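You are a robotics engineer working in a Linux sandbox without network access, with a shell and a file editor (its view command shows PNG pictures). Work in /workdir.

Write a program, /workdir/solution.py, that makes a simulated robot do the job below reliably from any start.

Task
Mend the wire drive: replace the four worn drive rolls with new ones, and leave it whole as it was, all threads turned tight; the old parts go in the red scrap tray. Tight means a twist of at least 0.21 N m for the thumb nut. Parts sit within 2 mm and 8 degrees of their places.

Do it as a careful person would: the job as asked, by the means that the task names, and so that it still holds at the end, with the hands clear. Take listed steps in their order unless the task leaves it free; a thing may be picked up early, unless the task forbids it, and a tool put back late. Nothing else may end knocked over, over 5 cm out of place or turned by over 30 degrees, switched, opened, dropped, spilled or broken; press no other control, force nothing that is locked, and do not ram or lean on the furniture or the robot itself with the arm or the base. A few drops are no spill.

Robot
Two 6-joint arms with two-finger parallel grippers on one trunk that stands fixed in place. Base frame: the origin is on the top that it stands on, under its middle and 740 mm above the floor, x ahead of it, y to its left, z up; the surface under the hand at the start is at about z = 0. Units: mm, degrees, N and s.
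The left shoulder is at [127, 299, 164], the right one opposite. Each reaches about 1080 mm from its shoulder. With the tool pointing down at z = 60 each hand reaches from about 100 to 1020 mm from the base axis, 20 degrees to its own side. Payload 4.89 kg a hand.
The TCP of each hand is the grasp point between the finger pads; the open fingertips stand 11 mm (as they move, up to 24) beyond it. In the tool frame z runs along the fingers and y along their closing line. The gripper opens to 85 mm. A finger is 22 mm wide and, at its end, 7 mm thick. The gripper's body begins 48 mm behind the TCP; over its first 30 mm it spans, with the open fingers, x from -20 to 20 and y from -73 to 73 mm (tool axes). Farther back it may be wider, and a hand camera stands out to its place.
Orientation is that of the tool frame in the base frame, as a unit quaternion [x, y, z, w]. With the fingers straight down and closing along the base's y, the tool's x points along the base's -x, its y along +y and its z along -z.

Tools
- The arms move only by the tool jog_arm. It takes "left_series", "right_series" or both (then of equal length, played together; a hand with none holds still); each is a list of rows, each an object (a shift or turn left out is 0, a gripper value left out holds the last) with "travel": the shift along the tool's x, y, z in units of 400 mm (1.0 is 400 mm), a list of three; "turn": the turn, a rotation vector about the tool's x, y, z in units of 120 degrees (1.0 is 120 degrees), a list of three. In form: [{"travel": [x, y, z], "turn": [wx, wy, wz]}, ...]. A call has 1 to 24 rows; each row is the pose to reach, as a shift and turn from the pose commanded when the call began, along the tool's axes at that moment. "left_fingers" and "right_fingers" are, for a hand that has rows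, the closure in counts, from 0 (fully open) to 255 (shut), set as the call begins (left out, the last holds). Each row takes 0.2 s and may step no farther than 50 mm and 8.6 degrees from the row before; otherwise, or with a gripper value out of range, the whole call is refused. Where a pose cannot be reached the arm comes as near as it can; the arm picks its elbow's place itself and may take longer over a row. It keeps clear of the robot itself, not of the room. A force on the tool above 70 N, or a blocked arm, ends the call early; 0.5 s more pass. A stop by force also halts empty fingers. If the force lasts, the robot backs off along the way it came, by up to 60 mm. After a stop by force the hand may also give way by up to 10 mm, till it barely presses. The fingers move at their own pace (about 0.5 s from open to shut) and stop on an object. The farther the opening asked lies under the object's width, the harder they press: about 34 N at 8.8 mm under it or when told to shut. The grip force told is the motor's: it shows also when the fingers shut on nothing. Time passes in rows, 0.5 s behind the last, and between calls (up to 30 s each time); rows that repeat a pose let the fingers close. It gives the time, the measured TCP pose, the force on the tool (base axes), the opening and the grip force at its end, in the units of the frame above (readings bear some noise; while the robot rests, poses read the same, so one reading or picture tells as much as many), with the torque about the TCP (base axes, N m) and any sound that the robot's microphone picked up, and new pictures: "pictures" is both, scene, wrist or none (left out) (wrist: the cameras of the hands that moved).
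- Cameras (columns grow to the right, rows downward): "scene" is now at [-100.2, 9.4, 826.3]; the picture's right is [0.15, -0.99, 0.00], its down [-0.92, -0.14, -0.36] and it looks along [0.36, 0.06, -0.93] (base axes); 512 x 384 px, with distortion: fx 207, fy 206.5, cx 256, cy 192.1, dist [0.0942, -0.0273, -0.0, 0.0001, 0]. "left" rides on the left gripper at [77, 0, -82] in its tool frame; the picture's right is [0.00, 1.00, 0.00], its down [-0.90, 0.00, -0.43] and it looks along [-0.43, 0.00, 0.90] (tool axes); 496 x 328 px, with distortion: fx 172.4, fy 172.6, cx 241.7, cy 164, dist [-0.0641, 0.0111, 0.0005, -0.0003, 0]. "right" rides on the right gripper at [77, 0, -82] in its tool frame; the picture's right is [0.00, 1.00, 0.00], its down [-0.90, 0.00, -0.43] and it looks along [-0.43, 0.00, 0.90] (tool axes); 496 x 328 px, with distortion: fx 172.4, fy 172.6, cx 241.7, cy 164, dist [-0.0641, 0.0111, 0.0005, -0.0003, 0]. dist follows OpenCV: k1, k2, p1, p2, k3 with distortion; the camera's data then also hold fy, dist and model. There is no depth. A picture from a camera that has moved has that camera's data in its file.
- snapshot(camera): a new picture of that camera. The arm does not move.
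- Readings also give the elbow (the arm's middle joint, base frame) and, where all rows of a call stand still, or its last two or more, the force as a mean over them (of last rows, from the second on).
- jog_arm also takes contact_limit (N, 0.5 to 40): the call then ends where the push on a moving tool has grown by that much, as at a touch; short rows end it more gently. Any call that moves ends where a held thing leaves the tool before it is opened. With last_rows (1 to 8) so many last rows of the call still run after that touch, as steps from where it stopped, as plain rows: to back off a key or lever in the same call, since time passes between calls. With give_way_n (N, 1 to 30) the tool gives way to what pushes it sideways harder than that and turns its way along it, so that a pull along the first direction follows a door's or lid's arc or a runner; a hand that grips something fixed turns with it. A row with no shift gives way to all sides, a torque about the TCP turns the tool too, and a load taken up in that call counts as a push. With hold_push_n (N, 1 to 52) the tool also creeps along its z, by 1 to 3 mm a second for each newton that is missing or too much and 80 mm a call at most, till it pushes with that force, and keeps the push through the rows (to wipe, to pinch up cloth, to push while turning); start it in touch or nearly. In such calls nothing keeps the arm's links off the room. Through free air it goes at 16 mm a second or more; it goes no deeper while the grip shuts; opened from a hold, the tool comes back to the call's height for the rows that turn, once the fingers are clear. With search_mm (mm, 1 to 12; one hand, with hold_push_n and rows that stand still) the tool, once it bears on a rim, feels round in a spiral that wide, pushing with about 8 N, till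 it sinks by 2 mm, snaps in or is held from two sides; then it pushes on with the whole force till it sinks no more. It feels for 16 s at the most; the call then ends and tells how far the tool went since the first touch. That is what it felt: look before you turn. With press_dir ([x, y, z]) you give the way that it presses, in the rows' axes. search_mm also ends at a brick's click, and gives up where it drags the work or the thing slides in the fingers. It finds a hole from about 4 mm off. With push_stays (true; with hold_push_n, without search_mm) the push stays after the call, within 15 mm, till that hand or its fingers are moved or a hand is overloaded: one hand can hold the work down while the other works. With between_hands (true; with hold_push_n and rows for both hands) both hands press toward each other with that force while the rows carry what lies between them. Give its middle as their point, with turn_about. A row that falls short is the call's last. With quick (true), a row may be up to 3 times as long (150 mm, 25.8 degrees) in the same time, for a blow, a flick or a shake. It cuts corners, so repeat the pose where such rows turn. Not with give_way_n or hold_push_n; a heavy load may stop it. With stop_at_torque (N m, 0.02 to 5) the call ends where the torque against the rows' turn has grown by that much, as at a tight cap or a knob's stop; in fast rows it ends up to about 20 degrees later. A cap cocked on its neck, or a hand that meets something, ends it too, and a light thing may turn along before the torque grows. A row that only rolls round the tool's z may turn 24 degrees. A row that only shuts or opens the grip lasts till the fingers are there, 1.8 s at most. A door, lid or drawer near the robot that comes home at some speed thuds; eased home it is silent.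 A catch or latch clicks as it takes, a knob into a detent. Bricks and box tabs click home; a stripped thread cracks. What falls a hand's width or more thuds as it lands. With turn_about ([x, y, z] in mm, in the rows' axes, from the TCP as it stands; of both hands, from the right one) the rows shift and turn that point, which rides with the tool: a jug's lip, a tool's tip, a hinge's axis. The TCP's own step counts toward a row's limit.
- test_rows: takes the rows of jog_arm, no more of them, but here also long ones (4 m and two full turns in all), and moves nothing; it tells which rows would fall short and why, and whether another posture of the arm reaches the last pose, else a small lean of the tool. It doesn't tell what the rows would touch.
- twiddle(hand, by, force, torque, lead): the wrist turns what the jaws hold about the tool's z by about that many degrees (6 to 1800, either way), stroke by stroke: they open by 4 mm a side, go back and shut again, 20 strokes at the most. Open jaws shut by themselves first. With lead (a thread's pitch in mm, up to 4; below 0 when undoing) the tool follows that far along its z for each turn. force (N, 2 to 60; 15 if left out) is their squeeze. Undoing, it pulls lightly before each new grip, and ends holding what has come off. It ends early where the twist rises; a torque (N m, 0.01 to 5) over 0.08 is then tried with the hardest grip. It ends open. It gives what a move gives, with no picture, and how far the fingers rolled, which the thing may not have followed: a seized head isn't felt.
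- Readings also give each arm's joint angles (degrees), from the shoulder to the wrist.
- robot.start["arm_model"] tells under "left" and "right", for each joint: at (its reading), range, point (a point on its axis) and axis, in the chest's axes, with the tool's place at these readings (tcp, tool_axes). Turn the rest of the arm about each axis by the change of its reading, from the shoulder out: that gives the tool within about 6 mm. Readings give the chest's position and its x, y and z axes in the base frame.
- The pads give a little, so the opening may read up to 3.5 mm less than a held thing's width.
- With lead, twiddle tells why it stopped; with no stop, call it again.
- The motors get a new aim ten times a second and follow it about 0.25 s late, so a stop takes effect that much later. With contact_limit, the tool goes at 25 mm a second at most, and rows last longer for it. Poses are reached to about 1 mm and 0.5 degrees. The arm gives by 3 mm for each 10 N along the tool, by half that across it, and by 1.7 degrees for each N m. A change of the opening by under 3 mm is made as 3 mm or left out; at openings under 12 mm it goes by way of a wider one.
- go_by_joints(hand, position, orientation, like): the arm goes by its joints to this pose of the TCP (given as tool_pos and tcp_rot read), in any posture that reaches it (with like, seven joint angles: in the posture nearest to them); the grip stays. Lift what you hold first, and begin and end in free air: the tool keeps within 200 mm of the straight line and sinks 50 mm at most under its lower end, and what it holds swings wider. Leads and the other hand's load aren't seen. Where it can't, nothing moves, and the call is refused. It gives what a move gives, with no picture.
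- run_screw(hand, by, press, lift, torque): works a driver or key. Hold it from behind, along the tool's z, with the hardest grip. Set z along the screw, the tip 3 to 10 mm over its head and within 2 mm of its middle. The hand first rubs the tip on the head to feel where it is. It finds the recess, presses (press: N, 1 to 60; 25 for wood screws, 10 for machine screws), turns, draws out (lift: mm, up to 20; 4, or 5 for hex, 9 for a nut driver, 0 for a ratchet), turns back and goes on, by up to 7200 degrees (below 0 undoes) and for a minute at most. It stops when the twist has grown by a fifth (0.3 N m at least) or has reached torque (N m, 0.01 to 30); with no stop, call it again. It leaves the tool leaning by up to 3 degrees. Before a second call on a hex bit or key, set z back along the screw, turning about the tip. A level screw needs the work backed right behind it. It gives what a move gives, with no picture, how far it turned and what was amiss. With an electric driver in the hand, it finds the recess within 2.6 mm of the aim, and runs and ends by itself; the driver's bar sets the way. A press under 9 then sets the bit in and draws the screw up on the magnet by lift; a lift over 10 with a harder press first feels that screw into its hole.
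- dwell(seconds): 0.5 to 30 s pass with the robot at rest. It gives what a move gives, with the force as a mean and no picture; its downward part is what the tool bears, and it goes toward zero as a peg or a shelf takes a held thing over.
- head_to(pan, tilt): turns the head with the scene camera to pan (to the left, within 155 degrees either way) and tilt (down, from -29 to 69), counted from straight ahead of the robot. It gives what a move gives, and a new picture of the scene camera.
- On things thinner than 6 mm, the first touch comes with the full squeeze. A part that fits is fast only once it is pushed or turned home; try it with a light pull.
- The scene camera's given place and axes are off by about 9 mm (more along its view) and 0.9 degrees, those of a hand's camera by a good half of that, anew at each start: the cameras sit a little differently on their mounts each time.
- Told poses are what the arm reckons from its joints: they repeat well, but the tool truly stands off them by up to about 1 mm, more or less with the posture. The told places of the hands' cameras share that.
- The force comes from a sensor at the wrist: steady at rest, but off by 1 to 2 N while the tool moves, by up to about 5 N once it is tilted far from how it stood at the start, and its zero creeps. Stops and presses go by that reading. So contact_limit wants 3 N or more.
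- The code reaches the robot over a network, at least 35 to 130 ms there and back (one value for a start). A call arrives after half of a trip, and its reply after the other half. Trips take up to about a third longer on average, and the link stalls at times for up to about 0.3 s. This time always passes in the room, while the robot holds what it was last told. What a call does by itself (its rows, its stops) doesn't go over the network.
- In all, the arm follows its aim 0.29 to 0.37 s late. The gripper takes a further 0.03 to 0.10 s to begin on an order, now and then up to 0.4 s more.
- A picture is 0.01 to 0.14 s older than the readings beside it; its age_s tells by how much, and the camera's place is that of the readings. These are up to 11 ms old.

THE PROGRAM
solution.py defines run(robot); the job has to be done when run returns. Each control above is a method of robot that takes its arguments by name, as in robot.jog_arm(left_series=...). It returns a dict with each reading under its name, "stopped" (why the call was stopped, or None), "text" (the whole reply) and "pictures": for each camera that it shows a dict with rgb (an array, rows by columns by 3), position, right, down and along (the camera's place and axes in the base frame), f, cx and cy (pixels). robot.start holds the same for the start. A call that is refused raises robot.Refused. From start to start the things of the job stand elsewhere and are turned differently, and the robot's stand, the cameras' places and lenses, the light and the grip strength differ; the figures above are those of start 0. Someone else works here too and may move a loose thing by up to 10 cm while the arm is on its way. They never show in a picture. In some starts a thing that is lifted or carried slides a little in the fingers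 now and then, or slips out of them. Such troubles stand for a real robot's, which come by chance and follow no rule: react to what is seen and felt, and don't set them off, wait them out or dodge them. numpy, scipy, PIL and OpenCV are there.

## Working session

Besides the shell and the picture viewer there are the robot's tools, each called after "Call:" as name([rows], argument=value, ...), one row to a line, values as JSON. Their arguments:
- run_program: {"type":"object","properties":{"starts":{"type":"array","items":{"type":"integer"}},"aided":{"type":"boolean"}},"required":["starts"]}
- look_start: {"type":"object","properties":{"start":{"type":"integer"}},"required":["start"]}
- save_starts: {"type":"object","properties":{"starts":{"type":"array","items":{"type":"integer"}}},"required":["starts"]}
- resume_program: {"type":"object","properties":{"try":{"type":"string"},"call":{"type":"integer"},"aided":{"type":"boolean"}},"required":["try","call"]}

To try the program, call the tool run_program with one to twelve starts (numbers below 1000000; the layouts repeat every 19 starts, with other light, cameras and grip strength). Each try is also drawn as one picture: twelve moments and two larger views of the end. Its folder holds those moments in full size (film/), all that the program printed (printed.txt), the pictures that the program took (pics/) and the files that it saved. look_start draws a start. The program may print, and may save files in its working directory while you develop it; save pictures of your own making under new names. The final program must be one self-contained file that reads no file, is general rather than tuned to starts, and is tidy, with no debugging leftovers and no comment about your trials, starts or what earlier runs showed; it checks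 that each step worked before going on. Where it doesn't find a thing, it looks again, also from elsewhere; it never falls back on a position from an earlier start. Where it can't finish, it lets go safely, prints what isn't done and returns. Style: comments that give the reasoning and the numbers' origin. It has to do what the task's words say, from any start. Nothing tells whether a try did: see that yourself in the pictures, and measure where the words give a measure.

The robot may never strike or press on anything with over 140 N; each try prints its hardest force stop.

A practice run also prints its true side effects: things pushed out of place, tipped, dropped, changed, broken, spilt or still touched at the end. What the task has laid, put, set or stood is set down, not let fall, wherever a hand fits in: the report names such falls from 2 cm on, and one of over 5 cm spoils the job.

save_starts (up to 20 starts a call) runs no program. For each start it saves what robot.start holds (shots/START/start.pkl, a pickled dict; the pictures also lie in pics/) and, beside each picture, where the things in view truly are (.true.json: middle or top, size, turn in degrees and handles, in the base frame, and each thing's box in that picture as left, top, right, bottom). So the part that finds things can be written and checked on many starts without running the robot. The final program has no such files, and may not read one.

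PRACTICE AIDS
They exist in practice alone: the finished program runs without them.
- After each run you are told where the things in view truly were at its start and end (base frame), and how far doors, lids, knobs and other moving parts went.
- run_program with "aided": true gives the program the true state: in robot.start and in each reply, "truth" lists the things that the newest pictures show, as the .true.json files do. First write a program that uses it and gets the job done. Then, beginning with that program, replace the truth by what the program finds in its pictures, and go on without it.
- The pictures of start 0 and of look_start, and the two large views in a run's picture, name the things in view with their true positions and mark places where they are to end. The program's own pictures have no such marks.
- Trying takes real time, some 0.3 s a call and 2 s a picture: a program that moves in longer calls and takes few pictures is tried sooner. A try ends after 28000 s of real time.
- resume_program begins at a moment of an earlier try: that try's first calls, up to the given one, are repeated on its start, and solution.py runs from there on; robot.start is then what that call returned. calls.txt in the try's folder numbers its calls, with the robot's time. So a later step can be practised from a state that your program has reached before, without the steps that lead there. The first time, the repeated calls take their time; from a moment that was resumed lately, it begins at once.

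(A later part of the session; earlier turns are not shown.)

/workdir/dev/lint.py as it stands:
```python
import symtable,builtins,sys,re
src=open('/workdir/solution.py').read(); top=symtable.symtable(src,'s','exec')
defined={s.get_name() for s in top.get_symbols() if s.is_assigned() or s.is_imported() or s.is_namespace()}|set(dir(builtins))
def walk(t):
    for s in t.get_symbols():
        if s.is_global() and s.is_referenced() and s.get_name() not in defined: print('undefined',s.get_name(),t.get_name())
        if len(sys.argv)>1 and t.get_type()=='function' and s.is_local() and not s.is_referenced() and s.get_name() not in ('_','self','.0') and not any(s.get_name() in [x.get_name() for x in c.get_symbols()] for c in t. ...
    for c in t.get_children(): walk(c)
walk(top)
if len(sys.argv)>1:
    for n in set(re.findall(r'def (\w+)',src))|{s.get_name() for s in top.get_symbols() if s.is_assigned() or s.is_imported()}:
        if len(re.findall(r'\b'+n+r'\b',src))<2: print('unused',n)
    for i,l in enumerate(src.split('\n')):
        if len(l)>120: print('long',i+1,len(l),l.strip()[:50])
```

Call:
run_program(starts=[3,7,12,17,18,9], aided=true)

```text
start 3: the program ran to its end; ended at 1183 s after 676 calls; force stops 0; side effects: wd worn1 was dropped, not set down; picture: runs/016_start3/film.png
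truly, at the start (base frame, mm): new drive roll middle [321.0, 291.0, 6.0], turned 99.0 degrees; new drive roll middle [161.0, 69.0, 6.0], turned -85.0 degrees; new drive roll middle [387.0, 348.0, 6.0], turned -67.0 degrees; new drive roll middle [119.0, 151.0, 6.0], turned -176.0 degrees; keeper plate middle [300.0, 70.0, 91.0], turned -90.0 degrees; thumb nut middle [300.0, 162.0, 104.0], turned -90.0 degrees; thumb nut middle [300.0, -22.0, 104.0], turned -90.0 degrees; worn drive roll middle [279.0, 108.0, 80.0], turned -90.0 degrees; worn drive roll middle [279.0, 32.0, 80.0], turned -90.0 degrees; worn drive roll middle [320.0, 108.0, 80.0], turned -90.0 degrees; worn drive roll middle [320.0, 32.0, 80.0], turned -90.0 degrees; red scrap tray top [232.0, -152.0, 4.0], turned -90.0 degrees; leaflet middle [563.0, 123.0, 133.0], turned -79.0 degrees; corner block middle [482.0, -355.0, 22.0], turned -90.0 degrees
truly, at the end (base frame, mm): new drive roll middle [321.0, 291.0, 6.0], turned 99.0 degrees; new drive roll middle [161.0, 69.0, 6.0], turned -85.0 degrees; new drive roll middle [387.0, 348.0, 6.0], turned -67.0 degrees; new drive roll middle [119.0, 151.0, 6.0], turned -176.0 degrees; keeper plate middle [196.0, 310.0, 4.0], turned -90.0 degrees; thumb nut middle [195.0, 130.0, 9.0], turned -90.0 degrees; thumb nut middle [201.0, -2.0, 9.0], turned -85.0 degrees; worn drive roll middle [279.0, 108.0, 80.0], turned -90.0 degrees; worn drive roll middle [220.0, 32.0, 6.0], turned -90.0 degrees; worn drive roll middle [320.0, 108.0, 80.0], turned -90.0 degrees; worn drive roll middle [320.0, 32.0, 80.0], turned -90.0 degrees; red scrap tray top [232.0, -152.0, 4.0], turned -90.0 degrees; red scrap tray middle [232.0, -152.0, 15.0], turned -90.0 degrees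; leaflet middle [563.0, 123.0, 133.0], turned -79.0 degrees; thick washer middle [227.0, -340.0, 4.0], turned 90.0 degrees; corner block middle [377.0, -355.0, 22.0], turned -90.0 degrees
Not finished: the fingers met something on their way round the worn roll

start 7: the program ran to its end; ended at 750 s after 276 calls; force stops 0; side effects: wd keeper is still touched; picture: runs/016_start7/film.png
truly, at the start (base frame, mm): new drive roll middle [329.0, 203.0, 6.0], turned -1.0 degrees; new drive roll middle [436.0, 142.0, 6.0], turned 179.0 degrees; new drive roll middle [446.0, 71.0, 6.0], turned -146.0 degrees; new drive roll middle [107.0, 39.0, 6.0], turned -125.0 degrees; keeper plate middle [300.0, -30.0, 91.0], turned -90.0 degrees; thumb nut middle [300.0, 62.0, 104.0], turned -90.0 degrees; thumb nut middle [300.0, -122.0, 104.0], turned -90.0 degrees; worn drive roll middle [279.0, 8.0, 80.0], turned -90.0 degrees; worn drive roll middle [279.0, -68.0, 80.0], turned -90.0 degrees; worn drive roll middle [320.0, 8.0, 80.0], turned -90.0 degrees; worn drive roll middle [320.0, -68.0, 80.0], turned -90.0 degrees; red scrap tray top [311.0, -261.0, 4.0], turned -116.0 degrees; leaflet middle [599.0, -71.0, 133.0], turned -94.0 degrees; red scrap tray middle [311.0, -261.0, 15.0], turned -116.0 degrees; corner block middle [482.0, -455.0, 22.0], turned -90.0 degrees; corner block middle [377.0, -455.0, 22.0], turned -90.0 degrees
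truly, at the end (base frame, mm): new drive roll middle [329.0, 203.0, 6.0], turned -1.0 degrees; new drive roll middle [436.0, 142.0, 6.0], turned 179.0 degrees; new drive roll middle [446.0, 71.0, 6.0], turned -146.0 degrees; new drive roll middle [105.0, 38.0, 6.0], turned -124.0 degrees; keeper plate middle [157.0, -30.0, 180.0], turned -87.0 degrees; thumb nut middle [200.0, 42.0, 9.0], turned -52.0 degrees; thumb nut middle [204.0, -69.0, 9.0], turned -122.0 degrees; worn drive roll middle [279.0, 8.0, 80.0], turned -90.0 degrees; worn drive roll middle [279.0, -68.0, 80.0], turned -90.0 degrees; worn drive roll middle [320.0, 8.0, 80.0], turned -90.0 degrees; worn drive roll middle [320.0, -68.0, 80.0], turned -90.0 degrees; red scrap tray top [311.0, -261.0, 4.0], turned -116.0 degrees; red scrap tray middle [311.0, -261.0, 15.0], turned -116.0 degrees
Not finished: there is no free spot for the keeper plate

start 12: the program ran to its end; ended at 1546 s after 1147 calls; force stops 0; side effects: wd worn3 was dropped, not set down; picture: runs/016_start12/film.png
truly, at the start (base frame, mm): new drive roll middle [195.0, 337.0, 6.0], turned 30.0 degrees; new drive roll middle [370.0, 318.0, 6.0], turned -104.0 degrees; new drive roll middle [292.0, 282.0, 6.0], turned 80.0 degrees; new drive roll middle [114.0, 82.0, 6.0], turned -23.0 degrees; keeper plate middle [250.0, 70.0, 91.0], turned -90.0 degrees; thumb nut middle [250.0, 162.0, 104.0], turned -90.0 degrees; thumb nut middle [250.0, -22.0, 104.0], turned -90.0 degrees; worn drive roll middle [229.0, 108.0, 80.0], turned -90.0 degrees; worn drive roll middle [229.0, 32.0, 80.0], turned -90.0 degrees; worn drive roll middle [270.0, 108.0, 80.0], turned -90.0 degrees; worn drive roll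 middle [270.0, 32.0, 80.0], turned -90.0 degrees; red scrap tray top [204.0, -170.0, 4.0], turned -100.0 degrees; leaflet middle [547.0, 177.0, 133.0], turned -98.0 degrees; red scrap tray middle [204.0, -170.0, 15.0], turned -100.0 degrees
truly, at the end (base frame, mm): new drive roll middle [195.0, 337.0, 6.0], turned 30.0 degrees; new drive roll middle [370.0, 318.0, 6.0], turned -104.0 degrees; new drive roll middle [292.0, 282.0, 6.0], turned 80.0 degrees; new drive roll middle [114.0, 82.0, 6.0], turned -23.0 degrees; keeper plate middle [40.0, 190.0, 4.0], turned -90.0 degrees; thumb nut middle [145.0, 145.0, 9.0], turned -90.0 degrees; thumb nut middle [145.0, 10.0, 9.0], turned -91.0 degrees; worn drive roll middle [229.0, 108.0, 80.0], turned -90.0 degrees; worn drive roll middle [177.0, -136.0, 10.0], turned -40.0 degrees; worn drive roll middle [270.0, 108.0, 80.0], turned -90.0 degrees; worn drive roll middle [407.0, 43.0, 6.0], turned -116.0 degrees; red scrap tray top [204.0, -170.0, 4.0], turned -100.0 degrees; leaflet middle [547.0, 177.0, 133.0], turned -98.0 degrees; red scrap tray middle [204.0, -170.0, 15.0], turned -100.0 degrees; stop pin middle [240.0, -324.0, 30.0], turned 90.0 degrees; corner block middle [432.0, -355.0, 22.0], turned -90.0 degrees
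Not finished: the worn roll could not be pinned down

start 17: the program ran to its end; ended at 1508 s after 1051 calls; force stops 0; side effects: wd worn3 was dropped, not set down; picture: runs/016_start17/film.png
truly, at the start (base frame, mm): new drive roll middle [110.0, 14.0, 6.0], turned -163.0 degrees; new drive roll middle [428.0, 247.0, 6.0], turned 103.0 degrees; new drive roll middle [308.0, 158.0, 6.0], turned -27.0 degrees; new drive roll middle [418.0, 165.0, 6.0], turned 56.0 degrees; keeper plate middle [300.0, -30.0, 91.0], turned -90.0 degrees; thumb nut middle [300.0, 62.0, 104.0], turned -90.0 degrees; thumb nut middle [300.0, -122.0, 104.0], turned -90.0 degrees; worn drive roll middle [279.0, 8.0, 80.0], turned -90.0 degrees; worn drive roll middle [279.0, -68.0, 80.0], turned -90.0 degrees; worn drive roll middle [320.0, 8.0, 80.0], turned -90.0 degrees; worn drive roll middle [320.0, -68.0, 80.0], turned -90.0 degrees; red scrap tray top [230.0, -249.0, 4.0], turned -86.0 degrees; leaflet middle [589.0, -114.0, 133.0], turned -86.0 degrees; corner block middle [482.0, -455.0, 22.0], turned -90.0 degrees; corner block middle [377.0, -455.0, 22.0], turned -90.0 degrees; stop pin middle [290.0, -424.0, 30.0], turned 90.0 degrees
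truly, at the end (base frame, mm): new drive roll middle [104.0, 14.0, 6.0], turned -160.0 degrees; new drive roll middle [428.0, 247.0, 6.0], turned 103.0 degrees; new drive roll middle [308.0, 158.0, 6.0], turned -27.0 degrees; new drive roll middle [418.0, 165.0, 6.0], turned 56.0 degrees; keeper plate middle [153.0, -29.0, 4.0], turned -90.0 degrees; thumb nut middle [200.0, 15.0, 9.0], turned -89.0 degrees; thumb nut middle [200.0, -75.0, 9.0], turned -88.0 degrees; worn drive roll middle [279.0, 8.0, 80.0], turned -90.0 degrees; worn drive roll middle [258.0, -219.0, 10.0], turned -175.0 degrees; worn drive roll middle [320.0, 8.0, 80.0], turned -90.0 degrees; worn drive roll middle [447.0, -47.0, 6.0], turned -91.0 degrees; red scrap tray top [230.0, -249.0, 4.0], turned -86.0 degrees
Not finished: the worn roll isn't to be seen

start 18: the program ran to its end; ended at 1396 s after 851 calls; force stops 0; side effects: wd worn2 was dropped, not set down; picture: runs/016_start18/film.png
truly, at the start (base frame, mm): new drive roll middle [293.0, 262.0, 6.0], turned -63.0 degrees; new drive roll middle [402.0, 180.0, 6.0], turned 146.0 degrees; new drive roll middle [142.0, 169.0, 6.0], turned -30.0 degrees; new drive roll middle [251.0, 187.0, 6.0], turned -16.0 degrees; keeper plate middle [250.0, -80.0, 91.0], turned -90.0 degrees; thumb nut middle [250.0, 12.0, 104.0], turned -90.0 degrees; thumb nut middle [250.0, -172.0, 104.0], turned -90.0 degrees; worn drive roll middle [230.0, -42.0, 80.0], turned -90.0 degrees; worn drive roll middle [230.0, -118.0, 80.0], turned -90.0 degrees; red scrap tray top [260.0, -326.0, 4.0], turned -113.0 degrees; leaflet middle [547.0, -111.0, 133.0], turned -90.0 degrees; corner block middle [432.0, -505.0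, 22.0], turned -90.0 degrees; corner block middle [327.0, -505.0, 22.0], turned -90.0 degrees; corner block middle [432.0, -610.0, 22.0], turned -90.0 degrees; red scrap tray middle [260.0, -326.0, 15.0], turned -113.0 degrees; corner block middle [327.0, -610.0, 22.0], turned -90.0 degrees
truly, at the end (base frame, mm): 
SKIP no hand can get at the keeper plate
SKIP LOST worn roll
SKIP LOST worn roll
SKIP LOST new roll
SKIP LOST new roll
Not finished: no hand can get at the keeper plate

start 9: the program ran to its end; ended at 1488 s after 798 calls; force stops 0; side effects: none; picture: runs/016_start9/film.png
truly, at the start (base frame, mm): new drive roll middle [326.0, 294.0, 6.0], turned -159.0 degrees; new drive roll middle [153.0, 317.0, 6.0], turned -37.0 degrees; new drive roll middle [335.0, 403.0, 6.0], turned 26.0 degrees; new drive roll middle [145.0, 124.0, 6.0], turned 68.0 degrees; keeper plate middle [250.0, 120.0, 91.0], turned -90.0 degrees; thumb nut middle [250.0, 212.0, 104.0], turned -90.0 degrees; thumb nut middle [250.0, 28.0, 104.0], turned -90.0 degrees; worn drive roll middle [229.0, 158.0, 80.0], turned -90.0 degrees; worn drive roll middle [229.0, 82.0, 80.0], turned -90.0 degrees; worn drive roll middle [270.0, 158.0, 80.0], turned -90.0 degrees; worn drive roll middle [270.0, 82.0, 80.0], turned -90.0 degrees; red scrap tray top [318.0, -131.0, 4.0], turned -88.0 degrees; leaflet middle [534.0, 115.0, 133.0], turned -89.0 degrees; red scrap tray middle [318.0, -131.0, 15.0], turned -88.0 degrees
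truly, at the end (base frame, mm): new drive roll middle [270.0, 82.0, 80.0], turned -30.0 degrees; new drive roll middle [192.0, 159.0, 11.0], turned -29.0 degrees; new drive roll middle [270.0, 158.0, 80.0], turned 31.0 degrees; new drive roll middle [230.0, 82.0, 80.0], turned 91.0 degrees; keeper plate middle [250.0, 120.0, 91.0], turned 90.0 degrees; thumb nut middle [250.0, 28.0, 104.0], turned -136.0 degrees; thumb nut middle [166.0, 95.0, 15.0], turned -13.0 degrees; worn drive roll middle [285.0, -104.0, 10.0], turned -180.0 degrees; worn drive roll middle [350.0, -103.0, 10.0], turned -177.0 degrees; worn drive roll middle [285.0, -160.0, 10.0], turned -77.0 degrees; worn drive roll middle [349.0, -159.0, 10.0], turned -180.0 degrees; red scrap tray top [319.0, -131.0, 4.0], turned -88.0 degrees; red scrap tray middle [319.0, -131.0, 15.0], turned -88.0 degrees; leaflet middle [534.0, 115.0, 133.0], turned -89.0 degrees; stop pin middle [240.0, -274.0, 30.0], turned 90.0 degrees; corner block middle [327.0, -305.0, 22.0], turned -90.0 degrees
SKIP no hand can get at the new roll
SKIP no hand can get at the thumb nut
done
```

```bash
cd /workdir && ls && wc -l src/*.py dev/*.py && cat build.sh && cat src/a_head.py src/b_see.py
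```

```text
build.sh
dev
pics
runs
shots
solution.py
src
src_v1
start0
summ.py
v
   118 src/a_head.py
   291 src/b_see.py
   181 src/c_hand.py
   122 src/d_room.py
   162 src/e_move.py
   245 src/f_grip.py
   255 src/g_job.py
    67 dev/base.py
    33 dev/cal0.py
    29 dev/cam.py
    29 dev/cap.py
    12 dev/cases.py
    31 dev/cheat.py
    15 dev/col.py
     7 dev/data.py
    16 dev/debug.py
    34 dev/drops.py
    24 dev/e1.py
    46 dev/e10.py
    29 dev/e2.py
    25 dev/e3.py
    21 dev/e4.py
    14 dev/e5.py
    17 dev/e6.py
    29 dev/e7.py
    12 dev/e8.py
    52 dev/e9.py
     6 dev/ed.py
    11 dev/geo.py
    13 dev/lib.py
    14 dev/lint.py
    21 dev/mont.py
    15 dev/selfm.py
    11 dev/t1.py
    14 dev/t10.py
    17 dev/t2.py
    17 dev/t3.py
    27 dev/t4.py
    35 dev/t5.py
     7 dev/t6.py
    14 dev/t7.py
    14 dev/t8.py
     8 dev/t9.py
     1 dev/use_cheat.py
    13 dev/wall.py
  2174 total
#!/bin/bash
# build.sh dev|final
cd /workdir
if [ "$1" = final ]; then cat src/*.py | grep -v '#D$' > solution.py; else cat src/*.py dev/debug.py $2 > solution.py; fi
python -c "import ast;ast.parse(open('solution.py').read())" && wc -l solution.py
if [ "$1" = final ]; then python dev/lint.py all; else python dev/lint.py; fi
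"""Mend the wire drive: nuts off, keeper plate off, worn rolls into the tray, new rolls on, plate and nuts back.

One arm works at a time while the other stands aside. Both hand cameras are first calibrated on the keeper plate,
which also places the drive. Every loose part is looked at just before it is gripped, and measured again in the
fingers before it is fitted. Units are mm, degrees, N and N m, in the robot's base frame.
"""
from collections import namedtuple
from contextlib import suppress
from itertools import product

import cv2
import numpy as np
from scipy import ndimage
from scipy.optimize import least_squares
from scipy.spatial.transform import Rotation

# The parts, measured in close pictures. width is what the fingers span, rim the height of the side they press on,
# opening what they open to round it, and period the turn after which a part fits again (0 where any turn will do).
Kind = namedtuple("Kind", "name length width height rim opening period")
NEW = Kind("new roll", 40., 40., 12., 12., 52., 60)
WORN = Kind("worn roll", 40., 40., 12., 12., 52., 0)
NUT = Kind("thumb nut", 29.5, 29.5, 18., 11., 46., 0)
PLATE = Kind("keeper plate", 216., 56., 8., 8., 70., 180)
TRAY = Kind("scrap tray", 170., 130., 30., 30., 0., 180)
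UP = np.array([0., 0., 1.])
# A part: the middle of its top face, the bearing of its length or of a corner of its bore, and where that face looks.
Part = namedtuple("Part", "kind top angle normal", defaults=[UP])
# A pose of the hand: see tool_axes.
Pose = namedtuple("Pose", "pos yaw tilt")
# A part in the fingers: its top in the tool's axes, its angle less the yaw, and the tilt that holds it upright.
Held = namedtuple("Held", "kind offset turn tilt")

# The drive, from the plate's middle: along the plate, across it towards the robot, and up from the bench.
PLATE_TOP = 95.
PLATE_SEAT = (0, 0, PLATE_TOP)
NUT_SEATS = [(along, 0, 113.) for along in (-92, 92)]
ROLL_SEATS = [(along, across, 86.) for along in (-38, 38) for across in (20.5, -20.5)]
# Its base, deck, motor, gears, wire guides, posts, studs, shafts and pins: spans along and across, and top.
DRIVE_BOXES = [((-124, 124), (-115, 58), 4), ((-110, 110), (-60, 52), 60), ((-112, 32), (-108, -60), 52),
               ((-60, 60), (-43, 48), 74), ((-124, 124), (-3, 3), 83)]
DRIVE_BOXES += [((along - half, along + half), (across - half, across + half), top)
                for seats, steps in ((NUT_SEATS, ((12, 87), (4, 106))), (ROLL_SEATS, ((9, 86), (3, 94))))
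                for along, across, _ in seats for half, top in steps]
PLATE_CORNERS = np.array([[1, -1], [1, 1], [-1, 1], [-1, -1]]) * [PLATE.length / 2, PLATE.width / 2]
RING_RADII, THREAD_PITCH, TRAY_FLOOR = (13.25, 16.25), 1.25, 4.
LEAFLET_LENGTH, LEAFLET_SLOPE, LEAFLET_LEAN = 420., 298., 27.

# The arms, from robot.start["arm_model"]: link lengths, and the steps from the wrist to the TCP.
UPPER_ARM, FOREARM, SHOULDER_Z = 425., 392., 164.
WRIST_ASIDE, WRIST_AHEAD, WRIST_DROP = 134., 100., 242.
CAMERA_ASIDE, FINGER_HALF = 77., 11.
FINGERS_DOWN = np.diag([-1., 1., -1.])
# With the TCP this far over a part's top, the pads cover most of its side and end short of what it lies on.
GRIP_HEIGHT = 13.

# Hue (middle, spread) and saturation (from, to), wide enough for the cameras' casts and for shadows.
COLOURS = {"orange": (20, 10, .72, 1), "red": (0, 12, .4, 1), "wood": (31, 11, .33, .72)}
WOOD = np.array([1.33, 1, .66])


class Trouble(Exception):
    """A step did not work out."""


def unit(angle):
    return np.array([np.cos(np.radians(angle)), np.sin(np.radians(angle))])


def level(angle):
    return np.append(unit(angle), 0.)


def bearing(vector):
    return np.degrees(np.arctan2(vector[1], vector[0]))


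def apart(a, b):
    return np.hypot(a[0] - b[0], a[1] - b[1])


def wrap(angle, period=360.):
    return (angle + period / 2) % period - period / 2


def turned(rotvec):
    return cv2.Rodrigues(np.radians(np.asarray(rotvec, float)))[0]


def tool_axes(yaw, tilt=0.):
    """Fingers down, camera looking towards yaw; tilt swings the fingers forward about their closing line."""
    return turned([0, 0, yaw]) @ turned([0, -tilt, 0]) @ FINGERS_DOWN


def raised(pose, by):
    return pose._replace(pos=pose.pos + by * UP)


def finger_reach(width):
    """How far the fingertips stand beyond the TCP: they swing on 57 mm links, 11 mm when open, 24 at most."""
    return np.sqrt(57. ** 2 - (width / 2 - 5.5) ** 2) - 32.8


def polygon(count, radius):
    return radius * unit(np.arange(count) * 360 / count).T


def circle(centre, radius, count=24):
    return centre + np.column_stack([polygon(count, radius), np.zeros(count)])


def middle(part):
    """The middle of what the fingers take hold of."""
    return part.top - part.normal * part.kind.rim / 2


def lean(part, yaw):
    """The tilt at which a hand with that yaw stands square on a part's top."""
    return bearing([part.normal[2], -part.normal @ level(yaw)])


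class View:
    """A picture and its camera. mount corrects the told camera pose: three shifts and three turns in its axes."""

    def __init__(self, picture, mount=np.zeros(6), hand=None):
        self.picture = picture
        self.rgb = np.array(picture["rgb"], np.float32)
        self.fingers = hand and (hand.pos, hand.axes, hand.width)
        self.remount(mount)
        wood = self.mask("wood")
        if wood.mean() > .1:
            cast = np.median(self.rgb[wood], 0)
            self.rgb *= WOOD / cast * cast[1]
        self.wood, self.red = self.mask("wood"), self.mask("red")

    def remount(self, mount):
        u, _, vt = np.linalg.svd(np.column_stack([self.picture[axis] for axis in ("right", "down", "along")]))
        self.eye = np.array(self.picture["position"]) + u @ vt @ mount[:3]
        self.axes = u @ vt @ turned(mount[3:])

    def pixels(self, points):
        """Columns and rows of points. Those far off the axis, where the lens model folds back, fall outside."""
        p = self.picture
        x, y, depth = np.moveaxis((points - self.eye) @ self.axes, -1, 0)
        x, y = x / np.maximum(depth, 1.), y / np.maximum(depth, 1.)
        k1, k2, p1, p2, k3 = p.get("dist", np.zeros(5))
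        r2 = x * x + y * y
        gain = np.where(r2 < 3.5, 1 + r2 * (k1 + r2 * (k2 + r2 * k3)), 2.)
        return np.stack([(x * gain + 2 * p1 * x * y + p2 * (r2 + 2 * x * x)) * p["f"] + p["cx"],
                         (y * gain + 2 * p2 * x * y + p1 * (r2 + 2 * y * y)) * p.get("fy", p["f"]) + p["cy"]], -1) - .5

    def at_height(self, point, z):
        """The point at height z that is seen in the same place."""
        return point + (self.eye - point) * (z - point[2]) / (self.eye[2] - point[2])

    def holds(self, point, held):
        """Whether the part in the fingers covers a point."""
        pos, axes, _ = self.fingers
        top = pos + axes @ held.offset
        return apart(self.at_height(point, top[2]), top) < held.kind.length / 2 + 10

    def sample(self, image, points):
        """The image's values at points; NaN outside the picture and behind the hand's own fingers."""
        uv = self.pixels(points)
        values = ndimage.map_coordinates(image.astype(np.float32), [uv[..., 1], uv[..., 0]], order=1, cval=np.nan)
        if self.fingers:
            pos, axes, width = self.fingers
            eye, rays = (self.eye - pos) @ axes, (points - self.eye) @ axes
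            for face in (FINGER_HALF, -FINGER_HALF):
                share = (face - eye[0]) / np.minimum(rays[..., 0], -1e-6)
                y, z = eye[1] + share * rays[..., 1], eye[2] + share * rays[..., 2]
                values[(share < 1.05) & (z < finger_reach(width) + 3) & ((abs(y) > width / 2 - 1) | (z < -25))] = np.nan
        return values

    def mean(self, image, points):
        values = self.sample(image, points)
        return np.nansum(values) / max(np.isfinite(values).sum(), 1)

    def plan(self, image, centre, half, step):
        """The image laid flat on the level plane through centre, and the point of each cell."""
        ticks = np.arange(-round(half / step), round(half / step) + 1) * step
        points = np.stack(np.meshgrid(ticks, ticks, [0.], indexing="ij"), -1)[:, :, 0] + centre
        return self.sample(image, points), points

    # The bench's wood has red, green and blue as 1.33 : 1 : 0.66; the colour cues are built round that.
    def orange(self):
        """High on the plate alone, and linear in the colours, so that blur doesn't shift its edges."""
        r, g, b = np.moveaxis(self.rgb, -1, 0)
        return np.minimum(r - 1.33 * g, 1.5 * (g - b))

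    def crimson(self):
        """High on a new roll's red ring; zero on wood and on steel alike."""
        return self.rgb @ [1, -2, 1] / (self.rgb.mean(2) + 20)

    def dark(self):
        return -np.log(self.rgb[..., 0] + 20)

    def mask(self, colour):
        hue, saturation, value = np.moveaxis(cv2.cvtColor(cv2.GaussianBlur(self.rgb, (0, 0), .7), cv2.COLOR_RGB2HSV), -1, 0)
        usual, spread, least, most = COLOURS[colour]
        return (abs(wrap(hue - usual)) < spread) & (saturation > least) & (saturation <= most) & (value > 35)


def cells(half, step):
    ticks = np.arange(-int(half / step), int(half / step) + 1) * step
    return np.meshgrid(ticks, ticks, indexing="ij")


def weigh(values, kernel):
    """The sum under a kernel at each place; cells that aren't seen count as zero."""
    return cv2.filter2D(np.nan_to_num(np.float32(values)), -1, np.float32(kernel), borderType=cv2.BORDER_CONSTANT)


def mean_under(values, kernel):
    """The mean of the seen cells under a kernel at each place; NaN where less than a third of it is seen."""
    seen = weigh(np.isfinite(values), kernel)
    return weigh(values, kernel) / np.where(seen > kernel.sum() / 3, seen, np.nan)


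def find_rectangle(view, kind, centre, half):
    """The plate or the tray with its top at the height of centre, or None. Its colour has to fill a band inside the
    outline and to end there. That scores 0.5 to 0.9; printed plates and the red blocks next door stay under 0.35."""
    step = 3.
    values, points = view.plan(view.mask("orange" if kind is PLATE else "red"), centre, half, step)
    x, y = cells(np.hypot(kind.length, kind.width) / 2 + 15, step)
    best, found = .4 if kind is PLATE else .55, None
    for angle in np.arange(0, 180, 5.):
        c, s = unit(angle)
        outside = np.maximum(abs(x * c + y * s) - kind.length / 2, abs(y * c - x * s) - kind.width / 2)
        inner, outer = abs(outside + 9) < 9, abs(outside - 6) < 6
        score = weigh(values - .5, inner / inner.sum() - outer / outer.sum())
        if score.max() > best:
            best, found = score.max(), Part(kind, points.reshape(-1, 3)[score.argmax()], angle)
    return found


def find_rounds(view, cue, band, surround, centre, half, step):
    """Places where cue is higher in a band of radii than in the surround, on nearly all sides; best first."""
    values, points = view.plan(cue, centre, half, step)
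    x, y = cells(surround[1], step)
    radius, sector = np.hypot(x, y), bearing([x, y]) // 60 % 6
    inner, outer = ((radius >= low) & (radius <= high) for low, high in (band, surround))
    contrast = np.nan_to_num([mean_under(values, inner & (sector == k)) - mean_under(values, outer & (sector == k))
                              for k in range(6)])
    mean, weak = contrast.mean(0), np.sort(contrast, 0)[:2].mean(0)
    peaks = (mean == ndimage.maximum_filter(mean, int(30 / step))) & (weak > .01)
    return sorted(zip(points[peaks], weak[peaks]), key=lambda found: -found[1])


def prism(view, corners, top, axes, height):
    """Points along each side of a prism's silhouette: its lower edge where the camera sees that side."""
    sides = np.roll(corners, -1, 0) - corners
    outward = sides[:, ::-1] * [1, -1]
    facing = ((((view.eye - top) @ axes)[:2] - corners) * outward).sum(1) > 0
    flat = corners[:, None] + sides[:, None] * np.linspace(.06, .94, 160 // len(corners))[:, None]
    return flat @ axes[:, :2].T + top - height * facing[:, None, None] * axes[:, 2]


def find_edges(view, cue, outline, reach, floor):
    """Where cue drops most steeply within reach pixels of an outline: which points, their pixels, their normals."""
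    uv = view.pixels(outline)
    normals = np.gradient(uv, axis=1)[..., ::-1] * [-1, 1]
    normals /= np.linalg.norm(normals, axis=-1, keepdims=True) + 1e-9
    shifts = np.arange(-reach - 2, reach + 2.1, .25)
    probes = uv[:, :, None] + normals[:, :, None] * shifts[:, None]
    profile = ndimage.map_coordinates(cue, [probes[..., 1], probes[..., 0]], order=1, cval=np.nan)
    drop = np.nan_to_num(-4 * ndimage.gaussian_filter1d(profile, 3, order=1, truncate=2.5))
    at = drop[..., 8:-8].argmax(-1) + 8
    before, peak, after = (np.take_along_axis(drop, at[..., None] + k, -1)[..., 0] for k in (-1, 0, 1))
    shift = shifts[at] + .125 * (before - after) / np.minimum(before - 2 * peak + after, -1e-6)
    good = (np.minimum(before, after) > floor) & (peak >= np.maximum(before, after))
    good &= np.isfinite(view.sample(cue, outline))
    return good, (uv + normals * shift[..., None])[good], normals[good]


def fit_outline(views, cue, outline, guess, spread, reaches, floor):
    """Adjust the numbers in guess, each good to about spread, till outline(view, numbers) lies on the edges of cue.

    Gives the numbers and the share of the outline that has an edge on it. One more unknown takes up that blur
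    and sharpening move all edges outwards or inwards alike."""
    cues = [cue(view) for view in views]
    start, spread = np.append(guess, 0.), np.append(spread, .1)
    numbers = start

    def misses(x):
        return np.concatenate([((view.pixels(outline(view, x[:-1]))[good] - uv) * normals).sum(1) + x[-1]
                               for view, (good, uv, normals) in zip(views, edges)])

    def cost(x, scale):
        # Misses of much more than scale are other things' edges and count little.
        miss = misses(x) / scale
        return np.append(np.sign(miss) * np.sqrt(np.log1p(miss ** 2)), (x - start) / spread)

    for reach in reaches:
        edges = [find_edges(view, image, outline(view, numbers[:-1]), reach, floor) for view, image in zip(views, cues)]
        numbers = least_squares(cost, numbers, args=(reach / 10,), x_scale=spread, ftol=1e-5, max_nfev=40).x
    return numbers[:-1], (abs(misses(numbers)) < .7).sum() / sum(good.size for good, _, _ in edges)


def calibrate(views, drive):
    """The camera's mount and the plate's pose, from views of the keeper plate in its place; or None."""
    plates = [(view, find_rectangle(view, PLATE, drive.top, 180)) for view in views]
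    rays = [(view, plate.top - view.eye) for view, plate in plates if plate]
    if len(rays) < 3:
        return None

    def rough(x):
        # The plate's ends may lie outside a picture, so the miss along its length counts little.
        eyes = [(view.eye + view.axes @ x[:3], ray) for view, ray in rays]
        hits = np.array([eye + ray * (PLATE_TOP - eye[2]) / ray[2] for eye, ray in eyes])
        weights = np.column_stack([.15 * unit(drive.angle), unit(drive.angle + 90)])
        return np.append((hits[:, :2] - x[3:]) @ weights, .2 * x[:3])

    def outline(view, x):
        view.remount(x[:6])
        return prism(view, PLATE_CORNERS, np.append(x[6:8], PLATE_TOP), turned([0, 0, x[8]]), PLATE.height)

    guess = least_squares(rough, [0, 0, 0, *drive.top[:2]]).x
    fit, share = fit_outline(views, View.orange, outline, [*guess[:3], 0, 0, 0, *guess[3:], drive.angle],
                             [4, 4, 8, .6, .6, .6, 4, 4, 4], (12, 6, 3, 3), 6)
    dbg("calibrate", fit, round(share, 2), len(rays))  #D
    return (fit[:6], Part(PLATE, np.append(fit[6:8], PLATE_TOP), fit[8])) if share > .45 else None


def find_parts(view, centre, half):
    """The rolls and nuts that lie on the bench or in the tray."""
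    crimson, dark = view.crimson(), view.dark()
    wood, red = view.wood, view.red
    centre = np.array([*centre[:2], NEW.height])
    parts = []

    def tint(top, radius):
        """Red over green and green over blue, as shares: near 0 on steel and black plastic, 0.3 each on wood."""
        r, g, b = (view.mean(view.rgb[..., k], circle(top, radius)) for k in range(3))
        return (r - g) / (g + 20), (g - b) / (g + 20)

    for top, contrast in find_rounds(view, crimson, (12, 17), (20, 27), centre, half, 2.):
        inward = view.mean(crimson, circle(top, 14.5)) - view.mean(crimson, circle(top, 6))
        if min(contrast, inward) > .07 and view.mean(wood, circle(top, 32)) > .45 and -.15 < tint(top, 16)[1] < .26:
            parts.append(Part(NEW, top, hex_angle(view, top, -1)[0]))
    for top, contrast in find_rounds(view, dark, (8, 14), (25, 31), centre, half, 2.):
        if contrast < .15 or any(apart(top, part.top) < 25 for part in parts):
            continue
        if view.mean(wood | red, circle(top, 32)) < .6 or view.mean(wood | red, circle(top, 11)) > .45:
            continue
        rusty, yellow = tint(top, 11)
        if contrast > .25 and abs(rusty) < .22 and abs(yellow) < .2:
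            parts.append(Part(NUT, top, 0.))
        elif .25 < rusty < .75 and 0 < yellow < .22:
            parts.append(Part(WORN, top, 0.))
    return parts


def hex_angle(view, top, sign):
    """The bearing of a corner of a bright (sign 1) or dark (-1) hexagon 17 mm across, and how clearly it shows:
    the phase and the height of the sixth harmonic of the brightness round its edge."""
    rim = np.mean([view.sample(view.rgb[..., 2], circle(top, r, 120)) for r in np.arange(7.5, 10.6, .5)], 0)
    harmonic = sign * 2 * np.mean(np.nan_to_num(rim) * np.exp(6j * np.radians(np.arange(120) * 3)))
    return np.degrees(np.angle(harmonic)) / 6, abs(harmonic)


def measure(view, part, yaw=0., loose=False):
    """Fit a part's outline to a close view. Gives the part as it is, or None where it isn't there.

    Only a loose part, one that may have slid between fingers at that yaw, is free in its height and lean."""
    kind = part.kind

    def outline(view, x):
        axes = turned(-x[4] * level(yaw + 90)) @ turned([0, 0, x[3]])
        if kind is PLATE:
            return prism(view, PLATE_CORNERS, x[:3], axes, PLATE.height)
        if kind is NEW:
            inner, outer = (prism(view, polygon(24, radius), x[:3], axes, 0.) for radius in RING_RADII)
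            return np.concatenate([outer, inner[:, ::-1]])
        return prism(view, polygon(24, kind.width / 2), x[:3], axes, kind.rim)

    # The least drop of the cue from one pixel to the next that counts as an edge: some times its grain.
    cue, floor = {PLATE: (View.orange, 4), NEW: (View.crimson, .03)}.get(kind, (View.dark, .04))
    free = 1. if loose and kind in (NEW, PLATE) else 1e-4
    spread = [4, 4, 4 * free, 3 if kind is PLATE else 1e-4, 5 * free]
    fit, share = fit_outline([view], cue, outline, [*part.top, part.angle, lean(part, yaw)], spread,
                             (12, 6, 3, 2) if kind is PLATE else (6, 4, 2, 2), floor)
    dbg("  measure", kind.name, fit, round(share, 2))  #D
    # Most of a plate in the fingers is behind them or outside the picture.
    if share < (.15 if loose and kind is PLATE else .4):
        return None
    angle = hex_angle(view, fit[:3], -1)[0] if kind is NEW else fit[3]
    return Part(kind, fit[:3], angle, -tool_axes(yaw, fit[4])[:, 2])


def find_leaflet(view, drive):
    """The middle of the leaflet's lower edge, and the way it faces: no wood on the sheet, wood before and beside it."""
    wood = view.mask("wood")
    slope = unit(90 - LEAFLET_LEAN)
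    best, score = np.array([drive.top[0] + 230, drive.top[1], 0.]), None
    for margin, steps, counts in ((15, (12, 14, 5), (11, 20, 5)), (6, (3, 3, 1), (5, 6, 4))):
        end = LEAFLET_LENGTH / 2
        along, rise = np.linspace(margin - end, end - margin, 20), np.linspace(15, 120, 5)
        inside = [(margin * slope[0], y, margin * slope[1]) for y in along]
        outside = [(-margin, y, 0) for y in along]
        for points, y in ((inside, end - margin), (outside, end + margin)):
            points += [(s * slope[0], side * y, s * slope[1]) for s in rise for side in (-1, 1)]
        poses = best + steps * np.array(list(product(*(range(-n, n + 1) for n in counts))))
        x, y, z = np.array(inside + outside).T
        c, s = unit(poses[:, 2:])
        seen = view.sample(wood, np.stack([poses[:, :1] + c * x - s * y, poses[:, 1:2] + s * x + c * y, z + 0 * c], -1))
        score = np.nan_to_num(seen) @ np.repeat([-1, 1], len(inside)) / len(inside)
        best = poses[score > score.max() - .02].mean(0)
    dbg("leaflet", best, score.max())  #D
    return best if score.max() > .3 else None
```

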